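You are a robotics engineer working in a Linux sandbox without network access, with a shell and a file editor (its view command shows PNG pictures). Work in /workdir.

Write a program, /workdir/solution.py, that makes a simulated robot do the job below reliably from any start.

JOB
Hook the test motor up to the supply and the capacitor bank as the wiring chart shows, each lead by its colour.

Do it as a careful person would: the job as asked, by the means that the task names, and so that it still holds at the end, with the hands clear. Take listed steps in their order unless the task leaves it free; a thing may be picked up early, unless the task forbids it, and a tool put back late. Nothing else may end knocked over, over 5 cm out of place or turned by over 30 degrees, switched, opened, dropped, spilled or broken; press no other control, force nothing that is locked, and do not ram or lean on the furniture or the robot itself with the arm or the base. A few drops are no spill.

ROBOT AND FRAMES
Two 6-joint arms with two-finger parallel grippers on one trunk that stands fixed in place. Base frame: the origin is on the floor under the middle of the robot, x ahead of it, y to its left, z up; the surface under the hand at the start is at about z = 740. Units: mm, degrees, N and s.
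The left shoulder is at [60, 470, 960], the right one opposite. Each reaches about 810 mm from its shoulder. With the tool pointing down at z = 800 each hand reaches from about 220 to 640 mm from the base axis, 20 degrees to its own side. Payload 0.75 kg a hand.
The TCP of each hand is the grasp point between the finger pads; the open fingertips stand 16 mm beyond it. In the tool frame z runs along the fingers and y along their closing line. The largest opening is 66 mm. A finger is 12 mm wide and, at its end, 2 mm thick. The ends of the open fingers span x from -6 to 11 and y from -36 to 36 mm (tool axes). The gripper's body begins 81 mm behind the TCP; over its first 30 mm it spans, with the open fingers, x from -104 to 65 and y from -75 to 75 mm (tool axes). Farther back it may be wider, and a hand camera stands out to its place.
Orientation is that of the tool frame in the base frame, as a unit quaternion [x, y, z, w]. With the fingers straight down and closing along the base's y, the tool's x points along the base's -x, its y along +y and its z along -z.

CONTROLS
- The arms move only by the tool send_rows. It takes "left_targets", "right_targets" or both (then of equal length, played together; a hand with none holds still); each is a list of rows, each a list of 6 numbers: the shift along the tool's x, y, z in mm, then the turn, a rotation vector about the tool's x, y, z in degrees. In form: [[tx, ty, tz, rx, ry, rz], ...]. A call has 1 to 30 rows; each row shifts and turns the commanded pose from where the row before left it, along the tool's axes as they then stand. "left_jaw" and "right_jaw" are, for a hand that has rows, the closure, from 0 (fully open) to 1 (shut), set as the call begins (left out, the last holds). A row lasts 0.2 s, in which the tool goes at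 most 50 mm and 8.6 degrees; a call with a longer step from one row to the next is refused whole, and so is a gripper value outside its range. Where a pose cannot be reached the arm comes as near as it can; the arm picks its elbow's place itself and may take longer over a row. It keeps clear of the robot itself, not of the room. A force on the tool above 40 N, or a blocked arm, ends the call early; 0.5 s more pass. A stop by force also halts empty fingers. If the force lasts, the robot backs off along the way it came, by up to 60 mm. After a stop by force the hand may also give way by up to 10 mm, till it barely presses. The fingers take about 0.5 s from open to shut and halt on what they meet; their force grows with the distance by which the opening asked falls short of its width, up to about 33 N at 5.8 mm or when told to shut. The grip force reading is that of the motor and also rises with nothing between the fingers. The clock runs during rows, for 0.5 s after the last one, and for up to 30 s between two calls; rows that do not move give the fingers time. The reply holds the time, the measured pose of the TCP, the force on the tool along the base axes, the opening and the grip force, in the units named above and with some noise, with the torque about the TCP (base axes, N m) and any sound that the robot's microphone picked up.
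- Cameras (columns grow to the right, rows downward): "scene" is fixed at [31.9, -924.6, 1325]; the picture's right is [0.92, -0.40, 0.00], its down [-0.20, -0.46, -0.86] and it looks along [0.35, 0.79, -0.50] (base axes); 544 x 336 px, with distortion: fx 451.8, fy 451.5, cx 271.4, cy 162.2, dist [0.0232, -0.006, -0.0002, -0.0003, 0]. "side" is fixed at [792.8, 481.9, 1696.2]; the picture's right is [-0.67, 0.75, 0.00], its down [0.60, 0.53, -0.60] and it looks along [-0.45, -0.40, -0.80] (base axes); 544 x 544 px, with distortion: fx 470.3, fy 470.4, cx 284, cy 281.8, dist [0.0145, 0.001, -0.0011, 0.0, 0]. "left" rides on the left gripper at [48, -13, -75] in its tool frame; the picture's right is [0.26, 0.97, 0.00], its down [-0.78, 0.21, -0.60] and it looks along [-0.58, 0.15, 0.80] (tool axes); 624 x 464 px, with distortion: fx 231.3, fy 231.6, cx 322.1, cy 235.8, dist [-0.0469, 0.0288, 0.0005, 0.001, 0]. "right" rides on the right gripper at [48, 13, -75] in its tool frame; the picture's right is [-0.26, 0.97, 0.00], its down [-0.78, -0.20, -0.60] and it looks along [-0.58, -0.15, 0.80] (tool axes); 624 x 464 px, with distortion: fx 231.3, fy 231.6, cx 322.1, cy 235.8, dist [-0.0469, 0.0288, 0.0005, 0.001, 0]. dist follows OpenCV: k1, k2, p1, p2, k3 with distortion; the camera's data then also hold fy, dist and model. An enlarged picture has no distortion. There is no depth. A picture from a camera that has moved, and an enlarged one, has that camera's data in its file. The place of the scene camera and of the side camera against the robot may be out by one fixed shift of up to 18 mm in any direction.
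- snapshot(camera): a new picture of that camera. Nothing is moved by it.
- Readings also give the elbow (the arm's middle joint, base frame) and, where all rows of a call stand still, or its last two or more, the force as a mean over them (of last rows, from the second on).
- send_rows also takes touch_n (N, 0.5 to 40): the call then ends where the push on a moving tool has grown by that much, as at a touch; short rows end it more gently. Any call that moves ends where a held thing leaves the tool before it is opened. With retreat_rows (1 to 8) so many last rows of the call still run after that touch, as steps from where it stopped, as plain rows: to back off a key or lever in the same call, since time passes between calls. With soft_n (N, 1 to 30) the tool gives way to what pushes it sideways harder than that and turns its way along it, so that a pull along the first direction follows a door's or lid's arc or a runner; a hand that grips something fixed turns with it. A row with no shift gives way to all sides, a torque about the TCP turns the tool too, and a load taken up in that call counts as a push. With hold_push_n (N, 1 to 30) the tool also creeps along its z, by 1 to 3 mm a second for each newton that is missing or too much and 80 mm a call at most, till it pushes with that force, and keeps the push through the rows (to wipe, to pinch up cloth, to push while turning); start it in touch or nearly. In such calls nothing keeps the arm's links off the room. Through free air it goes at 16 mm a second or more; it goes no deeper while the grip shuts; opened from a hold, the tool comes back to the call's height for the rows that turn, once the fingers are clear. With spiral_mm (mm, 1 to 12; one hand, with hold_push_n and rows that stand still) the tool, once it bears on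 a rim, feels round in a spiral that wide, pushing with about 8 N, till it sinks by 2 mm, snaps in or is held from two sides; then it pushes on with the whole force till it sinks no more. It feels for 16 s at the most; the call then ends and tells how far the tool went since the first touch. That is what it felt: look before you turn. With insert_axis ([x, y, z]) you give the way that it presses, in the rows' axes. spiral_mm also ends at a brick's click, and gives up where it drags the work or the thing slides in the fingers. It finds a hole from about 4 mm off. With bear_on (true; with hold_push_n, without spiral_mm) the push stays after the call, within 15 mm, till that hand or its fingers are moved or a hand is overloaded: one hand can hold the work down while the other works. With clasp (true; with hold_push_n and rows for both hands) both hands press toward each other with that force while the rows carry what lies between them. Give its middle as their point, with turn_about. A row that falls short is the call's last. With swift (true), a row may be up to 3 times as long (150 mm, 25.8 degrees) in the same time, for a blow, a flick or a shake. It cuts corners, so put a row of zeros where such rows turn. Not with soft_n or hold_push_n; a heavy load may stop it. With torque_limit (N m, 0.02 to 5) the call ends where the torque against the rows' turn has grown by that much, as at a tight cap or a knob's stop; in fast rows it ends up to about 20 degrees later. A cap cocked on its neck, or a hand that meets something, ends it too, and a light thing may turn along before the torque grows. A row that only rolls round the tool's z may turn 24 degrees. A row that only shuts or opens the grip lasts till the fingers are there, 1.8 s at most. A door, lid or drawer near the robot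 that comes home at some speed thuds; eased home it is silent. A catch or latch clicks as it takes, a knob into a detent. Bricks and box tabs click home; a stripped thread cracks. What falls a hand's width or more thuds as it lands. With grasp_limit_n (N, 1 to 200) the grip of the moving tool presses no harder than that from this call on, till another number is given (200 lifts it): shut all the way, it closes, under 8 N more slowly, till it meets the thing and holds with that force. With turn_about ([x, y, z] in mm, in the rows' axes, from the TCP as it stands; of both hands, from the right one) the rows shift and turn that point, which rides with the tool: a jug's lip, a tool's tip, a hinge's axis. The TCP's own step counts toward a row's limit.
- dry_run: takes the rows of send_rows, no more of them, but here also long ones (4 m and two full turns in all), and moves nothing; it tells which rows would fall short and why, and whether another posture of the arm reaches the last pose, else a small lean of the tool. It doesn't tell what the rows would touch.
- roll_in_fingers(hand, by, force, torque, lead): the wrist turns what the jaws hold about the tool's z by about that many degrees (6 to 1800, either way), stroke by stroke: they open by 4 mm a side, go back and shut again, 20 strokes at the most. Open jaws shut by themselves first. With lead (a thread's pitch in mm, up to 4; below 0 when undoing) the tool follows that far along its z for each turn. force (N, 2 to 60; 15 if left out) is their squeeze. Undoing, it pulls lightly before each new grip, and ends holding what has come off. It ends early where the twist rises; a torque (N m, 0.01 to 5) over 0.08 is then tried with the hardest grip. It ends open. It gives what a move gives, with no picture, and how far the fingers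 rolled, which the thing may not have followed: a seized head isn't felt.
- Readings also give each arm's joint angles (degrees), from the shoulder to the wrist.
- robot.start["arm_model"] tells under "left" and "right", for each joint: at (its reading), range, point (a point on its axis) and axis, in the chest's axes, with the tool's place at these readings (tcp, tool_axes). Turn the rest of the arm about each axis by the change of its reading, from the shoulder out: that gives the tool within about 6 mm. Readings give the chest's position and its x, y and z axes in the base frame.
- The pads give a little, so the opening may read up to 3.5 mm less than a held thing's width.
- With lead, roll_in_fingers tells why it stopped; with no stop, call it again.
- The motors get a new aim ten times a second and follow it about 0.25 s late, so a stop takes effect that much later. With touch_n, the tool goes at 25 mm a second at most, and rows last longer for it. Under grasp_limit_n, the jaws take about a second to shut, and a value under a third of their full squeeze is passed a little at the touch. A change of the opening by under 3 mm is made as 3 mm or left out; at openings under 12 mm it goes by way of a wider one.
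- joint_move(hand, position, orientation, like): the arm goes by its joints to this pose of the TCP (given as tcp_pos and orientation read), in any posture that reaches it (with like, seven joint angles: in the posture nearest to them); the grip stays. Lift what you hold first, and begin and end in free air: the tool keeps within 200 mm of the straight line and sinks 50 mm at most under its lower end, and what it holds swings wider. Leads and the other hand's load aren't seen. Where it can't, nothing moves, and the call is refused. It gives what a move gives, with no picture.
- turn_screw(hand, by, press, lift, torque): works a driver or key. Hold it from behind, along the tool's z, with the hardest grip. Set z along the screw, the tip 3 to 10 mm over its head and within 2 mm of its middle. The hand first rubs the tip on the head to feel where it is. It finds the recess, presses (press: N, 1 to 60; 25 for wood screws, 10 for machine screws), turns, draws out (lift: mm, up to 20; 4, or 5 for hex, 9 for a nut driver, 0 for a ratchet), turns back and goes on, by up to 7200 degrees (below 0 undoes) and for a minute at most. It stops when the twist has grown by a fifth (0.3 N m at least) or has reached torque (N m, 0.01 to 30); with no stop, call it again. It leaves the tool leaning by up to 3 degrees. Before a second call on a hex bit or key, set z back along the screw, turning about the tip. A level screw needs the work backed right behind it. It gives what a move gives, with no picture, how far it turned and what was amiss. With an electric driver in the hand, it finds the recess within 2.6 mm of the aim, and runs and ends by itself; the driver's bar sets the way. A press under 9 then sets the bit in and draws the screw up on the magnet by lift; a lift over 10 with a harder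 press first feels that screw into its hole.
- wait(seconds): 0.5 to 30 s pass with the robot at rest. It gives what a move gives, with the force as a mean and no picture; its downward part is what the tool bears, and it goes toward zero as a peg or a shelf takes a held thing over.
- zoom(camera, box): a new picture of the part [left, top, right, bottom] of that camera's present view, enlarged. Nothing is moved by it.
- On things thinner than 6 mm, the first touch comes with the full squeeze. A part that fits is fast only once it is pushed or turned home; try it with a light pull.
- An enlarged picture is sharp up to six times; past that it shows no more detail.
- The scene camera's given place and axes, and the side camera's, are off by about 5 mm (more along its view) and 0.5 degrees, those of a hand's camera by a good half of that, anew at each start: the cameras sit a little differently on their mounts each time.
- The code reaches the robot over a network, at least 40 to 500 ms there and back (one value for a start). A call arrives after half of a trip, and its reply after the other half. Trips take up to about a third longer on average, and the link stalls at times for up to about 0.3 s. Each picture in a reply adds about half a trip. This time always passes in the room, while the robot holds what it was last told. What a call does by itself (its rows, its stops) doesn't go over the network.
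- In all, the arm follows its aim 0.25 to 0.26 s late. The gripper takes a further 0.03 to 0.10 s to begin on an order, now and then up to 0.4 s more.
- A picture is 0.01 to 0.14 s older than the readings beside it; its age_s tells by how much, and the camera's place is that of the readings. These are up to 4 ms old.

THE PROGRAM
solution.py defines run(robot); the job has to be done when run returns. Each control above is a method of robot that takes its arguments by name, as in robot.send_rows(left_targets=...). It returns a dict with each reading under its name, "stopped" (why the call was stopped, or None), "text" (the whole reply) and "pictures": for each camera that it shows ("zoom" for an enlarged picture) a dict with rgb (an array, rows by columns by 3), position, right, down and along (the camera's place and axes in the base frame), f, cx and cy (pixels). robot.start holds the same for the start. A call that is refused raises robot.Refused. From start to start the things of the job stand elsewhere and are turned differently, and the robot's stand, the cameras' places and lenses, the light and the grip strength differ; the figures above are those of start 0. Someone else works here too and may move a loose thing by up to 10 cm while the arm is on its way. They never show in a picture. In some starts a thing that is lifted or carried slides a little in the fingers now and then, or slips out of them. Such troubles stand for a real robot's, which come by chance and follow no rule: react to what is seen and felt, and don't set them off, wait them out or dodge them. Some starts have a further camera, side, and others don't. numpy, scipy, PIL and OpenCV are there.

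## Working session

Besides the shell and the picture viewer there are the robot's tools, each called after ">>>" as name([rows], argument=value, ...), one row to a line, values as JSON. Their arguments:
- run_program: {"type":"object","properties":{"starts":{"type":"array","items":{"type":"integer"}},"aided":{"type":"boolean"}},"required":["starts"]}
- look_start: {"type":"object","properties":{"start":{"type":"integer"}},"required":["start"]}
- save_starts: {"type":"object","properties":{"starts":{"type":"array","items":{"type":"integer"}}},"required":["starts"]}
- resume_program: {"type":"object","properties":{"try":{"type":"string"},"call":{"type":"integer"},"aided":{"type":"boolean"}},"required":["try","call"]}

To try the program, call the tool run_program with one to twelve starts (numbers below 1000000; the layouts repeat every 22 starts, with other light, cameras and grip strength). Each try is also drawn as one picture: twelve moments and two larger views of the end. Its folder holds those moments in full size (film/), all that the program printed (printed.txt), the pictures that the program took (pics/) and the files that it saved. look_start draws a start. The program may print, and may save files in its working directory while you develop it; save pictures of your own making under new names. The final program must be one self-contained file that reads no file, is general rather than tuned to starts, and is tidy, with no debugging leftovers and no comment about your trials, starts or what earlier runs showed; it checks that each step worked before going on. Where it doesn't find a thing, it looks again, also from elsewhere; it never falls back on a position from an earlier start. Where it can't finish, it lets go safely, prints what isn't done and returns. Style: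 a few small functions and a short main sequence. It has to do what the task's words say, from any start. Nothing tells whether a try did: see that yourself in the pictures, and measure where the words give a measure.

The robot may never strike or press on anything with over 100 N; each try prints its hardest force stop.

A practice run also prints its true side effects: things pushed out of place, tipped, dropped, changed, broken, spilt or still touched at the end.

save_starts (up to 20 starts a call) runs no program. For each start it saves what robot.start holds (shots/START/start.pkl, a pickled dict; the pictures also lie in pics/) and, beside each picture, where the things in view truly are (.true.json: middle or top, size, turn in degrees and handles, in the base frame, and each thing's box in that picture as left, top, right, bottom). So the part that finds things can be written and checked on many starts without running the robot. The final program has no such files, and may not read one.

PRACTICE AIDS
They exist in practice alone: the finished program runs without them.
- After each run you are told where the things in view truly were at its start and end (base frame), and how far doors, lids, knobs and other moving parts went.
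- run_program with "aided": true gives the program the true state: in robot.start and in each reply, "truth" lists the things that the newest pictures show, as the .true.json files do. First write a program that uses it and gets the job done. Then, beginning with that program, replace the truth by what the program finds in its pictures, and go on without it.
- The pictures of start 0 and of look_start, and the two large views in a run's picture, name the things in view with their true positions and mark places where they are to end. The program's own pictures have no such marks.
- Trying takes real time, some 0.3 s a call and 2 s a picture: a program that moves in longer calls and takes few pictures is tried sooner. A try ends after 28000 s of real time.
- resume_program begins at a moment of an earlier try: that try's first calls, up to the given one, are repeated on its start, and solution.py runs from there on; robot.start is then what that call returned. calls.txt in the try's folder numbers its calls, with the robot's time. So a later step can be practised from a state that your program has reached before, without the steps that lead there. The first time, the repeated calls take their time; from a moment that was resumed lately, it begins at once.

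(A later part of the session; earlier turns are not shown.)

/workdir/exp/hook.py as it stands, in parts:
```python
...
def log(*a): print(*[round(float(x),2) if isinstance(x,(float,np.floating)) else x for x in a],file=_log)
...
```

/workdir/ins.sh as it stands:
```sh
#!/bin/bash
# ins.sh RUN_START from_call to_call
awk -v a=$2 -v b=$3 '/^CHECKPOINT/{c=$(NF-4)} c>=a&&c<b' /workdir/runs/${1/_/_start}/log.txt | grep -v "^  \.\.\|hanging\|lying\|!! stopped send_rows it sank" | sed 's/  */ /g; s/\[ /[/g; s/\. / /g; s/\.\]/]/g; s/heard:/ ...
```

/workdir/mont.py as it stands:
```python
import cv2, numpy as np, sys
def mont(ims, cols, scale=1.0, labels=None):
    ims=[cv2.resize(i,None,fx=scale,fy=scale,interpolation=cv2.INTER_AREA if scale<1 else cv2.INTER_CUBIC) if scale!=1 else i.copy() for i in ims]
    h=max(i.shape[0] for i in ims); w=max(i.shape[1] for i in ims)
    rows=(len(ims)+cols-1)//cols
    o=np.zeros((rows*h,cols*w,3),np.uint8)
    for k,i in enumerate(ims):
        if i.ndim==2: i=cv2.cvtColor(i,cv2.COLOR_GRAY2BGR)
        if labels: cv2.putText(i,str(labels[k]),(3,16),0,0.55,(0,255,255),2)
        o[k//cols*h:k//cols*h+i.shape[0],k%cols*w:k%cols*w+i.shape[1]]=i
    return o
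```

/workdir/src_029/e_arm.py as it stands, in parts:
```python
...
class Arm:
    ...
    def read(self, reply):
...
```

```bash
cd /workdir; ls runs/029_start139 runs/029_start139/film; cat pix.py
```

```text
runs/029_start139:
calls.txt
cp_1015.pkl
cp_113.pkl
cp_139.pkl
cp_161.pkl
cp_185.pkl
cp_216.pkl
cp_238.pkl
cp_263.pkl
cp_284.pkl
cp_318.pkl
cp_341.pkl
cp_368.pkl
cp_401.pkl
cp_428.pkl
cp_43.pkl
cp_440.pkl
cp_452.pkl
cp_464.pkl
cp_493.pkl
cp_511.pkl
cp_523.pkl
cp_539.pkl
cp_563.pkl
cp_585.pkl
cp_614.pkl
cp_701.pkl
cp_71.pkl
cp_789.pkl
cp_855.pkl
cp_891.pkl
cp_915.pkl
cp_941.pkl
cp_961.pkl
cp_991.pkl
film
film.png
log.txt
over
pics
printed.txt
solution.py
views

runs/029_start139/film:
00_0s.png
01_63s.png
02_107s.png
03_179s.png
04_281s.png
05_459s.png
06_650s.png
07_902s.png
08_1120s.png
09_1380s.png
10_1617s.png
11_1976s.png
"""pix.py 028_119 o769:x0,y0,x1,y1 v174 ... cols=4 w=340 : over pictures (fractions in %) and hand views"""
import cv2,glob,sys,pickle,numpy as np
from mont import mont
o=dict(cols=4,w=340); out=[]; box=None
for a in sys.argv[1:]:
    if '=' in a: k,x=a.split('='); o[k]=int(x); continue
    if '_' in a: R='/workdir/runs/'+a.replace('_','_start'); continue
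    if a[0]=='b': box=[int(x)/100 for x in a[1:].split(',')] if len(a)>1 else None; continue
    if a[0]=='o':
        f=min(sorted(glob.glob(R+'/over/*')),key=lambda f:abs(int(f.split('/')[-1][:4])-int(a[1:]))); im=cv2.imread(f); t=f.split('/')[-1][:-4]
    else:
        d=pickle.load(open(R+'/views/%03d.pkl'%int(a[1:]),'rb')); im=cv2.imdecode(d['pic']['rgb'],1)[...,::-1].copy(); t=a
        if im.mean()<70: im=np.uint8((im/255.)**.6*255)
    if box: h,w=im.shape[:2]; im=im[int(box[1]*h):int(box[3]*h),int(box[0]*w):int(box[2]*w)]
    im=cv2.resize(im,(o['w'],int(o['w']*.78)),interpolation=cv2.INTER_AREA if im.shape[1]>o['w'] else cv2.INTER_CUBIC); cv2.putText(im,R.split('start')[1]+' '+t,(3,14),0,.5,(0,255,255),1); out.append(im)
cv2.imwrite('/workdir/v/a.png',mont(out,o['cols']))
```

```bash
cd /workdir; ./ins.sh 029_135 385 412 | cut -c1-200 | tail -30; ls runs/029_start139/over | tail -8; ls runs/029_start135/over | tail -5; cat exp/hook.py
```

```text
CHECKPOINT red call 389 clock 928.9 view 94
 carry 230 V [46.9 13.5 110.9 -52.7 40.1 78.8] [65.8 36.5 104.4 -90.1 43.6 128.2] -10 -0.62
 held 94 [-1.8 0.8 -1 0.4 -0.7 0.2] 0.78 11.7
 aim 95 [-0.7 -0.5 0.5] [0.1 0.1 -0.1] 4 1.0
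 held 96 [-1.7 0.8 -1.1 0.5 -0.8 0.3] 0.79 11.7
 aim 97 [-0.9 -0.6 0.6] [0.1 0 -0.1] 5 1.0
 upstream [1.6 1.5 0 ]
 over [1.8 1.5 -2.6] 955.9
 !! stopped send_rows it sank and bears again, or is held from two sides; the com press_home
 felt [-0.1 0.2 12.7] [-1.4 1.1 8 ] 973.0  snap
 unload [0.3 0.4 12.2] [2.9 -0.5 -6.7]  snap
 seated 230 V True
CHECKPOINT yellow call 411 clock 988.4 view 98
 plugs [(array([96., -334., -41]), 18, 1, np.float32(0.01)), (array([108., -370., -41]), 23, 0, np.float32(0.01))]
 plan 0.0 right (35, 0, 0) [-7.1 31.1 121.4 99.9 19 49.7]
 hover 107 [-0.6 0.2 -0.6 1.9 -1.9 0.6]
 hover 108 None
 setback the plug is not where it was
0986_rolled.jpg
0988_aside.jpg
0993_carried.jpg
1013_released.jpg
1019_trailed.jpg
1021_carried.jpg
1042_released.jpg
1044_green.jpg
0899_released.jpg
0905_trailed.jpg
0907_carried.jpg
0924_released.jpg
0926_white.jpg

# ---- dev hooks
import pickle,sys,os,time
np.set_printoptions(precision=1,suppress=True,linewidth=200)
_log=open('log.txt','w',buffering=1); _views=[]; _state={'calls':0,'bench':None,'robot':None}
def log(*a): print(*[round(float(x),2) if isinstance(x,(float,np.floating)) else x for x in a],file=_log)
_look=Arm.look
def _look2(self,*a,**k):
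    v=_look(self,*a,**k); os.makedirs('views',exist_ok=True); v.n=len(_views); b=_state['bench']; f=sys._getframe(1)
    pic=dict(v.picture); pic['rgb']=cv2.imencode('.png',pic['rgb'])[1]
    pickle.dump(dict(pic=pic,camera=v.camera,hand=v.hand,gap=v.gap,tint=v.tint,arm=self.name,q=self.joints,cmd=self.command,mount=self.mount,clock=self.reply['clock'],args=a,
        truth=_state.get('truth'),held=self.held,meant=self.meant,panel=b and b.panel,filled=b and dict(b.filled),caller=f.f_code.co_name,loc={k:x for k,x in f.f_locals.items() if isinstance(x,(str,np.ndarray,int,float))}),open('views/%03d.pkl'%v.n,'wb')); _views.append(1)
    return v
Arm.look=_look2
class _Count:
    def __init__(s,r): s.r=r; s.start=r.start; s.Refused=r.Refused
    def __getattr__(s,n):
        f=getattr(s.r,n)
        def g(**k):
            _state['calls']+=1; r=f(**k)
            if 'truth' in r: _state['truth']=r['truth']
            if r.get('stopped'): log('  !! stopped',n,r['stopped'].split('):')[-1][:60],sys._getframe(3).f_code.co_name)
            for l in r.get('text','').splitlines():
                if not l.startswith(('left','right','chest','clock','scene','side','zoom','force stops','stopped','heard')) and 'stops so far' not in l and l.strip() and n not in('snapshot','zoom'): log('  ..',l[:200])
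            return r
        return g
_ainit=Arm.__init__
def _ainit2(self,robot,name):
    if _state['robot'] is None: _state['robot']=_Count(robot)
    _ainit(self,_state['robot'],name)
Arm.__init__=_ainit2
_binit=Bench.__init__
def _binit2(self,*a): _binit(self,*a); _state['bench']=self
Bench.__init__=_binit2
def checkpoint(tag):
    b=_state['bench']; r=_state['robot'].wait(seconds=0.5); log('CHECKPOINT',tag,'call',_state['calls'],'clock',r['clock'],'view',len(_views))
    pickle.dump((_state['calls'],{k:v for k,v in b.__dict__.items() if k!='arms'},{n:{k:v for k,v in a.__dict__.items() if k!='robot'} for n,a in b.arms.items()}),open('cp_%d.pkl'%_state['calls'],'wb'))
def restore(robot,path):
    _state['calls'],B,A=pickle.load(open(path,'rb')); _state['robot']=_Count(robot); arms={}
    for n,d in A.items(): a=arms[n]=Arm.__new__(Arm); a.__dict__.update(d); a.robot=_state['robot']
    b=Bench(arms); b.__dict__.update(B); return b
def overview(tag=''):
    r=_state['robot']; b=_state['bench']; cam='side' if 'side' in r.start.get('pictures',{}) or 'side' in _state.get('cams',()) else 'scene'
    p=r.start['pictures'].get(cam)
    if p is None: return
    v=View(p); c=v.project(place(b.panel,(0,0,0))); h=v.pixels_per_mm(b.panel[:3,3])*330
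    im=r.zoom(camera=cam,box=[int(max(c[0]-h,0)),int(max(c[1]-h*.85,0)),int(min(c[0]+h,v.size[0])),int(min(c[1]+h*.75,v.size[1]))])['pictures']['zoom']['rgb']
    os.makedirs('over',exist_ok=True); cv2.imwrite('over/%04d_%s.jpg'%(_state['calls'],tag.replace(' ','')),im[...,::-1])
def side_view(tag):
    r=_state['robot']; cam='side' if 'side' in r.start.get('pictures',{}) or 'side' in _state.get('cams',()) else 'scene'
    os.makedirs('over',exist_ok=True); im=r.snapshot(camera=cam)['pictures'][cam]['rgb']; cv2.imwrite('over/%04d_%s.jpg'%(_state['calls'],tag),im[...,::-1])
def auto_restore(robot):
    import glob
    for f in sorted(glob.glob('/workdir/runs/*/log.txt'))[::-1]:
        for l in open(f):
            w=l.split()
            if l.startswith('CHECKPOINT') and abs(float(w[-3])-robot.start["clock"])<0.8:
                p=os.path.dirname(f)+'/cp_%s.pkl'%w[-5]
                if not os.path.exists(p): continue
                A=pickle.load(open(p,'rb'))[2]
                if norm(A['left']['read_pose'][:3,3]-robot.start['left_tcp_pos'])>5: continue
                b=restore(robot,p); log('restored',p); _state['cams']=('side',) if os.path.exists(os.path.dirname(f)+'/pics/000_side.png') else ()
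                return b,next(x for x in b.leads if x.colour==w[1])
```

```bash
cd /workdir; python3 pix.py 029_139 v295 v296 029_135 v229 v230 v231 v232 v233 v234 cols=4 w=400 2>&1 | tail -1; ls runs/029_start135/views | tail -3; grep inspect runs/029_start135/log.txt
```

```text
239.pkl
240.pkl
241.pkl
  inspect 236 {'115 V': 1.0, '230 V': 0.51, 'N': 0.42, 'AUX': 1.0, 'TEMP': 0.24, 'EARTH': 0.44}
  inspect 238 {'U1': 0.5, 'U2': 0.4, 'Z1': 0.45, 'TH': 0.23, 'PE': 0.51, 'Z2': 0.37}
  inspect 240 {'COM': 0.49, '12 uF': 1.0, '16 uF': 1.0, '20 uF': 0.43, '25 uF': 1.0, '30 uF': 1.0}
```

```bash
cd /workdir; python3 pix.py 029_139 v295 v296 029_135 v236 v237 cols=2 w=640 2>&1 | tail -1; cat runs/029_start139/printed.txt | tail; grep -c . runs/029_start139/calls.txt; tail -3 runs/029_start139/calls.txt
```

```text
1060
1058 1970.8 s send_rows
1059 1970.9 s zoom
1060 1976.1 s send_rows
```

View /workdir/v/a.png

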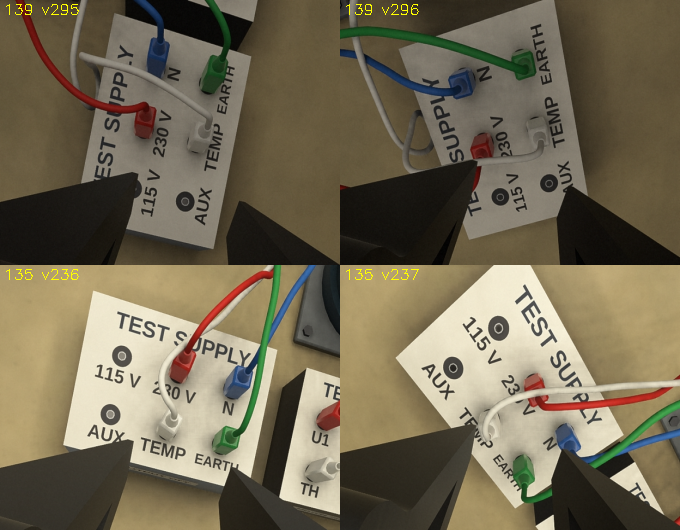

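```bash
cd /workdir; cat > t80.py <<'E'
import glob,pickle,re
for R in sorted(glob.glob('runs/024_*')+glob.glob('runs/022_*')):
    fs=sorted(glob.glob(R+'/views/*.pkl'))
    seen={}
    for f in fs[-40:]:
        d=pickle.load(open(f,'rb'))
        for t in d['truth'] or []:
            seen[t.get('name') or t.get('label')]=t
    print(R)
    for k,t in seen.items():
        if 'plug' in str(k): print('  ',k,{a:b for a,b in t.items() if a not in('name','box','handles')})
    break
E
python3 t80.py | cut -c1-250; grep -h -B1 "unload" runs/02[489]_*/log.txt | grep -A1 snap | grep unload | awk '{print $4}' | tr -d ']' | sort -n | awk '{a[NR]=$1} END{for(i=1;i<=NR;i+=int(NR/25)) printf "%s ",a[i]; print NR}'
```

```text
runs/022_start25
   red test plug {'centre': [401.0, -58.0, 795.0], 'size': [13.0, 13.0, 42.0], 'yaw': -10.0, 'tilt': 1, 'foot_top_z': [774.0, 816.0]}
   blue test plug {'centre': [401.0, 23.0, 804.0], 'size': [13.0, 13.0, 42.0], 'yaw': 87.0, 'tilt': 1, 'foot_top_z': [782.0, 825.0]}
   green test plug {'centre': [361.0, -100.0, 795.0], 'size': [13.0, 13.0, 42.0], 'yaw': 1.0, 'tilt': 1, 'foot_top_z': [774.0, 816.0]}
   white test plug {'centre': [361.0, -58.0, 796.0], 'size': [13.0, 13.0, 42.0], 'yaw': -105.0, 'tilt': 1, 'foot_top_z': [775.0, 817.0]}
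   black test plug {'centre': [401.0, -223.0, 803.0], 'size': [13.0, 13.0, 42.0], 'yaw': 91.0, 'tilt': 1, 'foot_top_z': [782.0, 824.0]}
-0.9 -0.2 0. 0.1 0.1 0.3 0.3 0.5 0.5 0.6 0.7 0.7 1.2 12.7 13.1 13.2 13.3 13.5 13.6 13.7 13.8 14. 14. 14.2 14.4 200
```

```bash
cd /workdir; cat > t80.py <<'E'
import glob,re,numpy as np
rows=[]
for f in sorted(glob.glob('runs/02[489]_*/log.txt')):
    L=open(f).read().splitlines()
    for i,l in enumerate(L):
        if l.startswith('  unload') and 'snap' in l:
            g=lambda s:[np.array(x.split(),float) for x in re.findall(r'\[([^\]]*)\]',s)]
            p=L[i-1]; a=g(l); b=g(p)
            rows.append((f.split('/')[1],L[i+1].strip(),p.split()[0],p.split()[1] if 'press' in p else '',b[0][2],b[1][2],a[0][2],a[1][2]))
import collections
for k in ('felt','press'):
    r=[x for x in rows if x[2]==k]; print(k,len(r)); print(np.percentile([x[4] for x in r],[0,5,25,50,75,95,100]).round(1),np.percentile([x[6] for x in r],[0,5,25,50,75,95,100]).round(1))
print(collections.Counter(x[3] for x in rows))
for x in rows:
    if x[2]=='felt' or x[4]<13 or x[4]>16: print(x)
E
python3 t80.py
```

```text
felt 19
[12.1 12.2 12.7 13.5 13.8 14.5 14.6] [12.  12.2 12.6 13.3 13.8 14.5 14.6]
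press 181
[11.2 12.9 13.5 13.9 14.2 15.  19.7] [11.8 13.1 13.4 13.8 14.1 14.8 19.3]
Counter({'20': 146, '': 19, '25': 17, '14': 9, '33': 4, '29': 3, '32': 2})
('024_start59', 'seated TH True', 'felt', '', np.float64(12.1), np.float64(8.4), np.float64(12.2), np.float64(-1.6))
('024_start59', 'seated 20 uF True', 'felt', '', np.float64(13.2), np.float64(9.8), np.float64(13.2), np.float64(-0.2))
('024_start59', 'seated PE True', 'press', '20', np.float64(12.8), np.float64(15.4), np.float64(12.7), np.float64(-1.4))
('024_start69', 'seated N True', 'press', '14', np.float64(12.9), np.float64(6.3), np.float64(13.2), np.float64(1.1))
('024_start69', 'seated EARTH True', 'felt', '', np.float64(13.5), np.float64(9.5), np.float64(13.6), np.float64(0.5))
('024_start69', 'seated TH True', 'press', '20', np.float64(12.6), np.float64(15.9), np.float64(12.7), np.float64(-0.0))
('024_start69', 'seated TEMP True', 'press', '33', np.float64(18.2), np.float64(33.0), np.float64(17.7), np.float64(0.4))
('024_start70', 'seated U1 True', 'felt', '', np.float64(13.7), np.float64(8.8), np.float64(13.5), np.float64(0.1))
('024_start70', 'seated Z1 True', 'press', '32', np.float64(16.9), np.float64(25.1), np.float64(16.5), np.float64(-0.1))
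('024_start70', 'seated EARTH True', 'felt', '', np.float64(13.4), np.float64(9.3), np.float64(13.1), np.float64(-2.7))
('024_start70', 'seated TH True', 'press', '20', np.float64(12.9), np.float64(15.8), np.float64(13.3), np.float64(-0.6))
('024_start88', 'seated Z1 True', 'felt', '', np.float64(13.7), np.float64(9.3), np.float64(13.7), np.float64(-0.1))
('024_start88', 'seated COM True', 'felt', '', np.float64(14.2), np.float64(8.1), np.float64(14.3), np.float64(0.5))
('024_start88', 'seated U2 True', 'press', '20', np.float64(12.6), np.float64(13.8), np.float64(12.4), np.float64(0.8))
('024_start88', 'seated TH True', 'felt', '', np.float64(12.6), np.float64(9.1), np.float64(12.7), np.float64(-0.3))
('024_start88', 'seated 20 uF True', 'felt', '', np.float64(12.4), np.float64(10.0), np.float64(12.4), np.float64(-0.1))
('024_start88', 'seated PE True', 'press', '14', np.float64(11.2), np.float64(9.5), np.float64(11.8), np.float64(-0.1))
('028_start119', 'seated PE True', 'felt', '', np.float64(13.9), np.float64(7.7), np.float64(13.9), np.float64(-0.3))
('028_start119', 'seated TEMP True', 'felt', '', np.float64(14.0), np.float64(7.2), np.float64(13.9), np.float64(-1.6))
('028_start120', 'seated 230 V True', 'press', '14', np.float64(12.3), np.float64(8.4), np.float64(13.2), np.float64(-0.6))
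('028_start120', 'seated PE True', 'press', '20', np.float64(12.8), np.float64(13.6), np.float64(12.9), np.float64(-0.3))
('028_start122', 'seated 230 V True', 'felt', '', np.float64(14.5), np.float64(7.2), np.float64(14.5), np.float64(-4.4))
('028_start122', 'seated TEMP True', 'press', '33', np.float64(17.8), np.float64(18.5), np.float64(17.5), np.float64(-0.8))
('028_start124', 'seated 230 V True', 'felt', '', np.float64(13.8), np.float64(8.1), np.float64(13.3), np.float64(-0.8))
('028_start124', 'seated 20 uF True', 'felt', '', np.float64(13.1), np.float64(7.8), np.float64(13.3), np.float64(-6.1))
('028_start124', 'seated PE True', 'press', '14', np.float64(12.8), np.float64(13.1), np.float64(12.5), np.float64(-1.3))
('028_start126', 'seated PE True', 'press', '20', np.float64(12.9), np.float64(14.7), np.float64(12.7), np.float64(0.2))
('028_start126', 'seated TEMP True', 'press', '33', np.float64(16.3), np.float64(34.5), np.float64(14.1), np.float64(-0.9))
('028_start127', 'seated TEMP True', 'felt', '', np.float64(12.2), np.float64(7.6), np.float64(12.0), np.float64(-7.6))
('029_start135', 'seated 230 V True', 'felt', '', np.float64(12.7), np.float64(8.0), np.float64(12.2), np.float64(-6.7))
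('029_start139', 'seated 230 V True', 'felt', '', np.float64(14.6), np.float64(7.9), np.float64(14.6), np.float64(-1.2))
('029_start139', 'seated COM True', 'felt', '', np.float64(12.7), np.float64(7.5), np.float64(12.4), np.float64(-7.1))
('029_start139', 'seated EARTH True', 'press', '33', np.float64(19.7), np.float64(24.4), np.float64(19.3), np.float64(0.8))
('029_start148', 'seated Z2 True', 'felt', '', np.float64(13.7), np.float64(7.4), np.float64(13.7), np.float64(-6.3))
```

```bash
cd /workdir; ./ins.sh 029_139 368 565 | cut -c1-180 | head -70; python3 pix.py cols=4 w=380 029_139 v107 v108 v109 v110 v111 v112 v126 v127 v134 v135 v136 v137; ls runs/029_start139/over | sed -n 30,60p | tr '\n' ' '
```

```text
CHECKPOINT white call 368 clock 747.0 view 94
 plugs []
 plugs [(array([97., -295., -41]), 30, 0, np.float32(0.0)), (array([64., -254., -41]), 29, 0, np.float32(0.0))]
 plan -3.43 right (35, 0, 12) [12.2 36.9 108 78.9 18.5 92.1]
 hover 104 [-0.5 0.9 0.5 0.1 -2.3 -1.6]
 hover 105 [-0.3 0.8 0.7 0.2 -2.4 -1.2]
 down [0.6 1.3 -0.3 -0.1 0.3 -0.1] 0.25 [-2.4 -0.6 2.8]
 gap 11.9
 held 106 [0.2 0.3 1.1 -0.6 1.7 1.1] 0.73 11.9
CHECKPOINT white call 401 clock 800.5 view 107
CHECKPOINT white call 428 clock 864.5 view 111
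CHECKPOINT white call 440 clock 884.5 view 113
CHECKPOINT white call 452 clock 903.9 view 115
CHECKPOINT white call 464 clock 923.0 view 117
 plugs [(array([30., -375., -41]), -49, -4, np.float32(0.0))]
 plan -6.93 right (28, 0, 12) [24.9 29.6 120.3 -68.3 23.7 -43.3]
 hover 123 [-0.6 0.4 0.3 0.7 -1.2 -1.6]
 hover 124 [-1 0.3 0.3 1.1 -2.1 -1.8]
 down [0.6 -0 0 0 0.1 -0.5] 0.24 [-6.9 -2.3 9.4]
 gap 11.9
 held 125 [-0.2 0.3 0.3 0.4 0.7 0.5] 0.72 11.9
CHECKPOINT white call 493 clock 976.8 view 126
CHECKPOINT white call 511 clock 1014.9 view 128
CHECKPOINT white call 523 clock 1034.0 view 130
CHECKPOINT white call 539 clock 1058.5 view 134
 awkward 0 2.61 2.61
 catch 0 [0 0 -28] [0.3 -2.6 -7.9] [-1 0.6 0.1 0.1 0 -0.2] [70.2 25.2 82.3 -15.5 23.5 21 ]
 gap 11.9
 hang 398.55 [-29.2 -25.1 61.8]
 held 138 [0.3 0.2 1.5 0.1 -1.3 -0.3] 0.74 11.9
 held 139 [-0.4 0.4 0.2 1 0.6 -0.5] 0.73 11.9
CHECKPOINT white call 563 clock 1102.7 view 140
 carry TH [44.6 -17.2 125.8 -43.7 44.2 67.5] [71.9 52.7 77.3 -85 50 121.6] 10 -0.62
 held 140 [-0.2 0.3 0.2 0.8 1.2 0.6] 0.75 11.9
 aim 141 [-0.1 0.4 0.6] [0 0.2 -0 ] 6 1.0
 held 142 [-0.1 0.4 0.2 0.8 1.2 0.4] 0.74 11.9
 aim 143 [-0.3 0.6 0.6] [0 0.2 -0 ] 6 1.0
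 upstream [1.5 -1.8 0 ]
 over [1.5 -2.2 -2.9] 1116.0
 !! stopped send_rows it sank and bears again, or is held from two sides; the com press_home
 felt [-1.5 0.5 8.4] [-1.2 -5.5 5.9] 1120.2 
 press 14 [-1.2 -0.1 9.4] [0.4 5 9.4] 
 press 20 [-0.2 0.1 14.6] [5.2 6 14.8]  snap
 unload [-0.5 -0.1 14.4] [-0.2 3.5 0.2]  snap
 seated TH True
0339_released.jpg 0345_trailed.jpg 0347_carried.jpg 0365_released.jpg 0367_blue.jpg 0403_rolled.jpg 0405_lifted.jpg 0407_circled.jpg 0411_rolled.jpg 0425_setback.jpg 0437_setback.jpg 0449_setback.jpg 0461_setback.jpg 0495_rolled.jpg 0497_lifted.jpg 0499_circled.jpg 0508_setback.jpg 0520_setback.jpg 0536_setback.jpg 0558_rolled.jpg 0560_aside.jpg 0565_carried.jpg 0583_released.jpg 0589_trailed.jpg 0591_carried.jpg 0611_released.jpg 0613_white.jpg 0698_setback.jpg 0785_setback.jpg 0857_rolled.jpg 0859_lifted.jpg 
```

View /workdir/v/a.png

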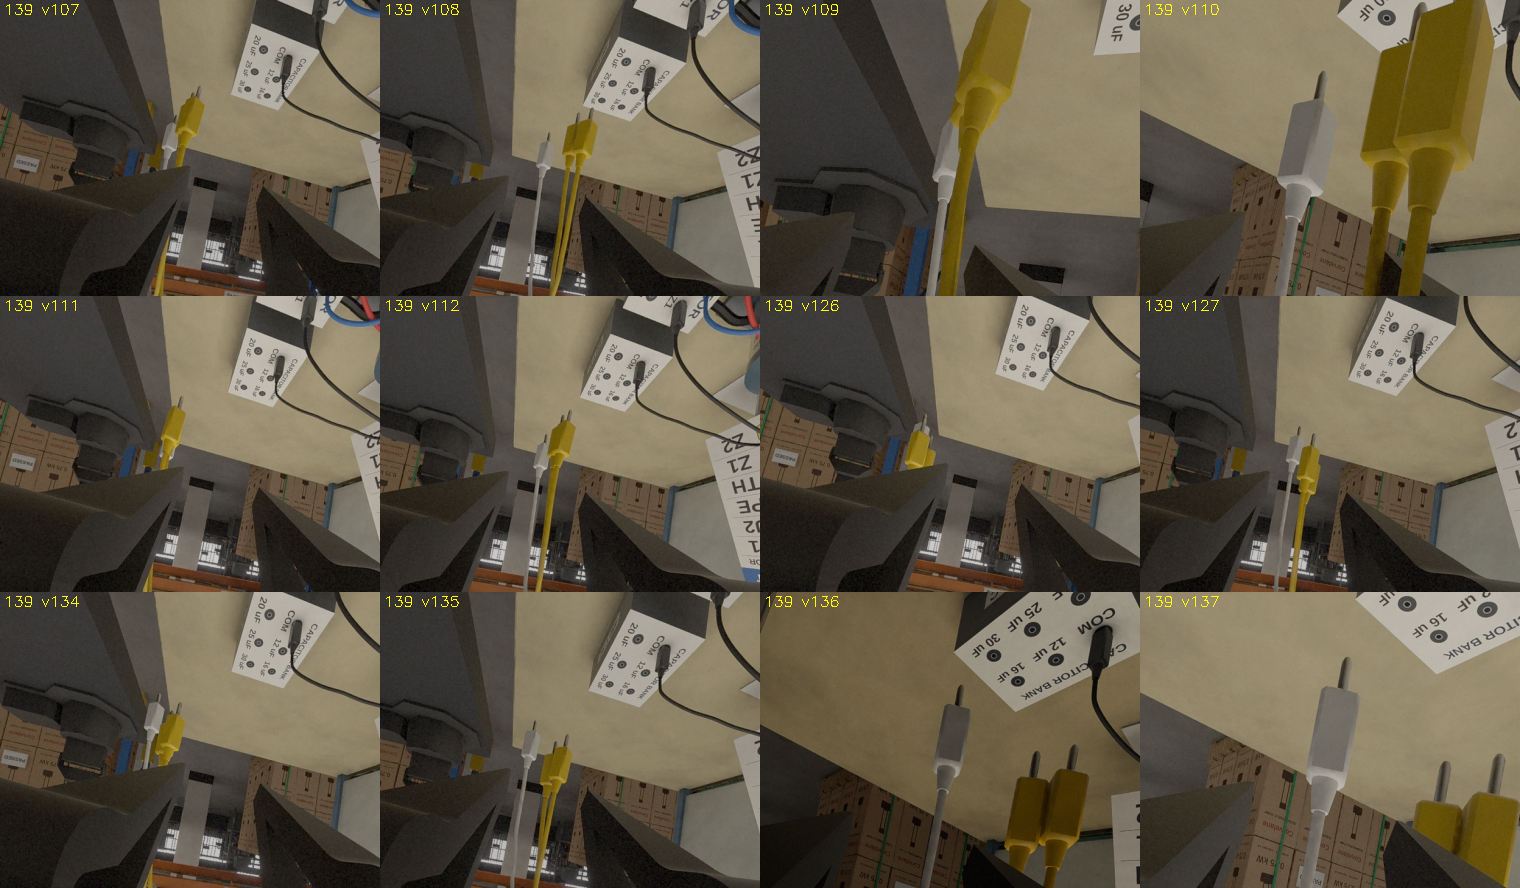

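```bash
cd /workdir; python3 pix.py cols=4 w=420 029_139 o367 o403 o405 o407 o411 o425 o495 o497 o499 o558 o560 o565 o583 o591 o613 o698
```

```text
(no output)
```

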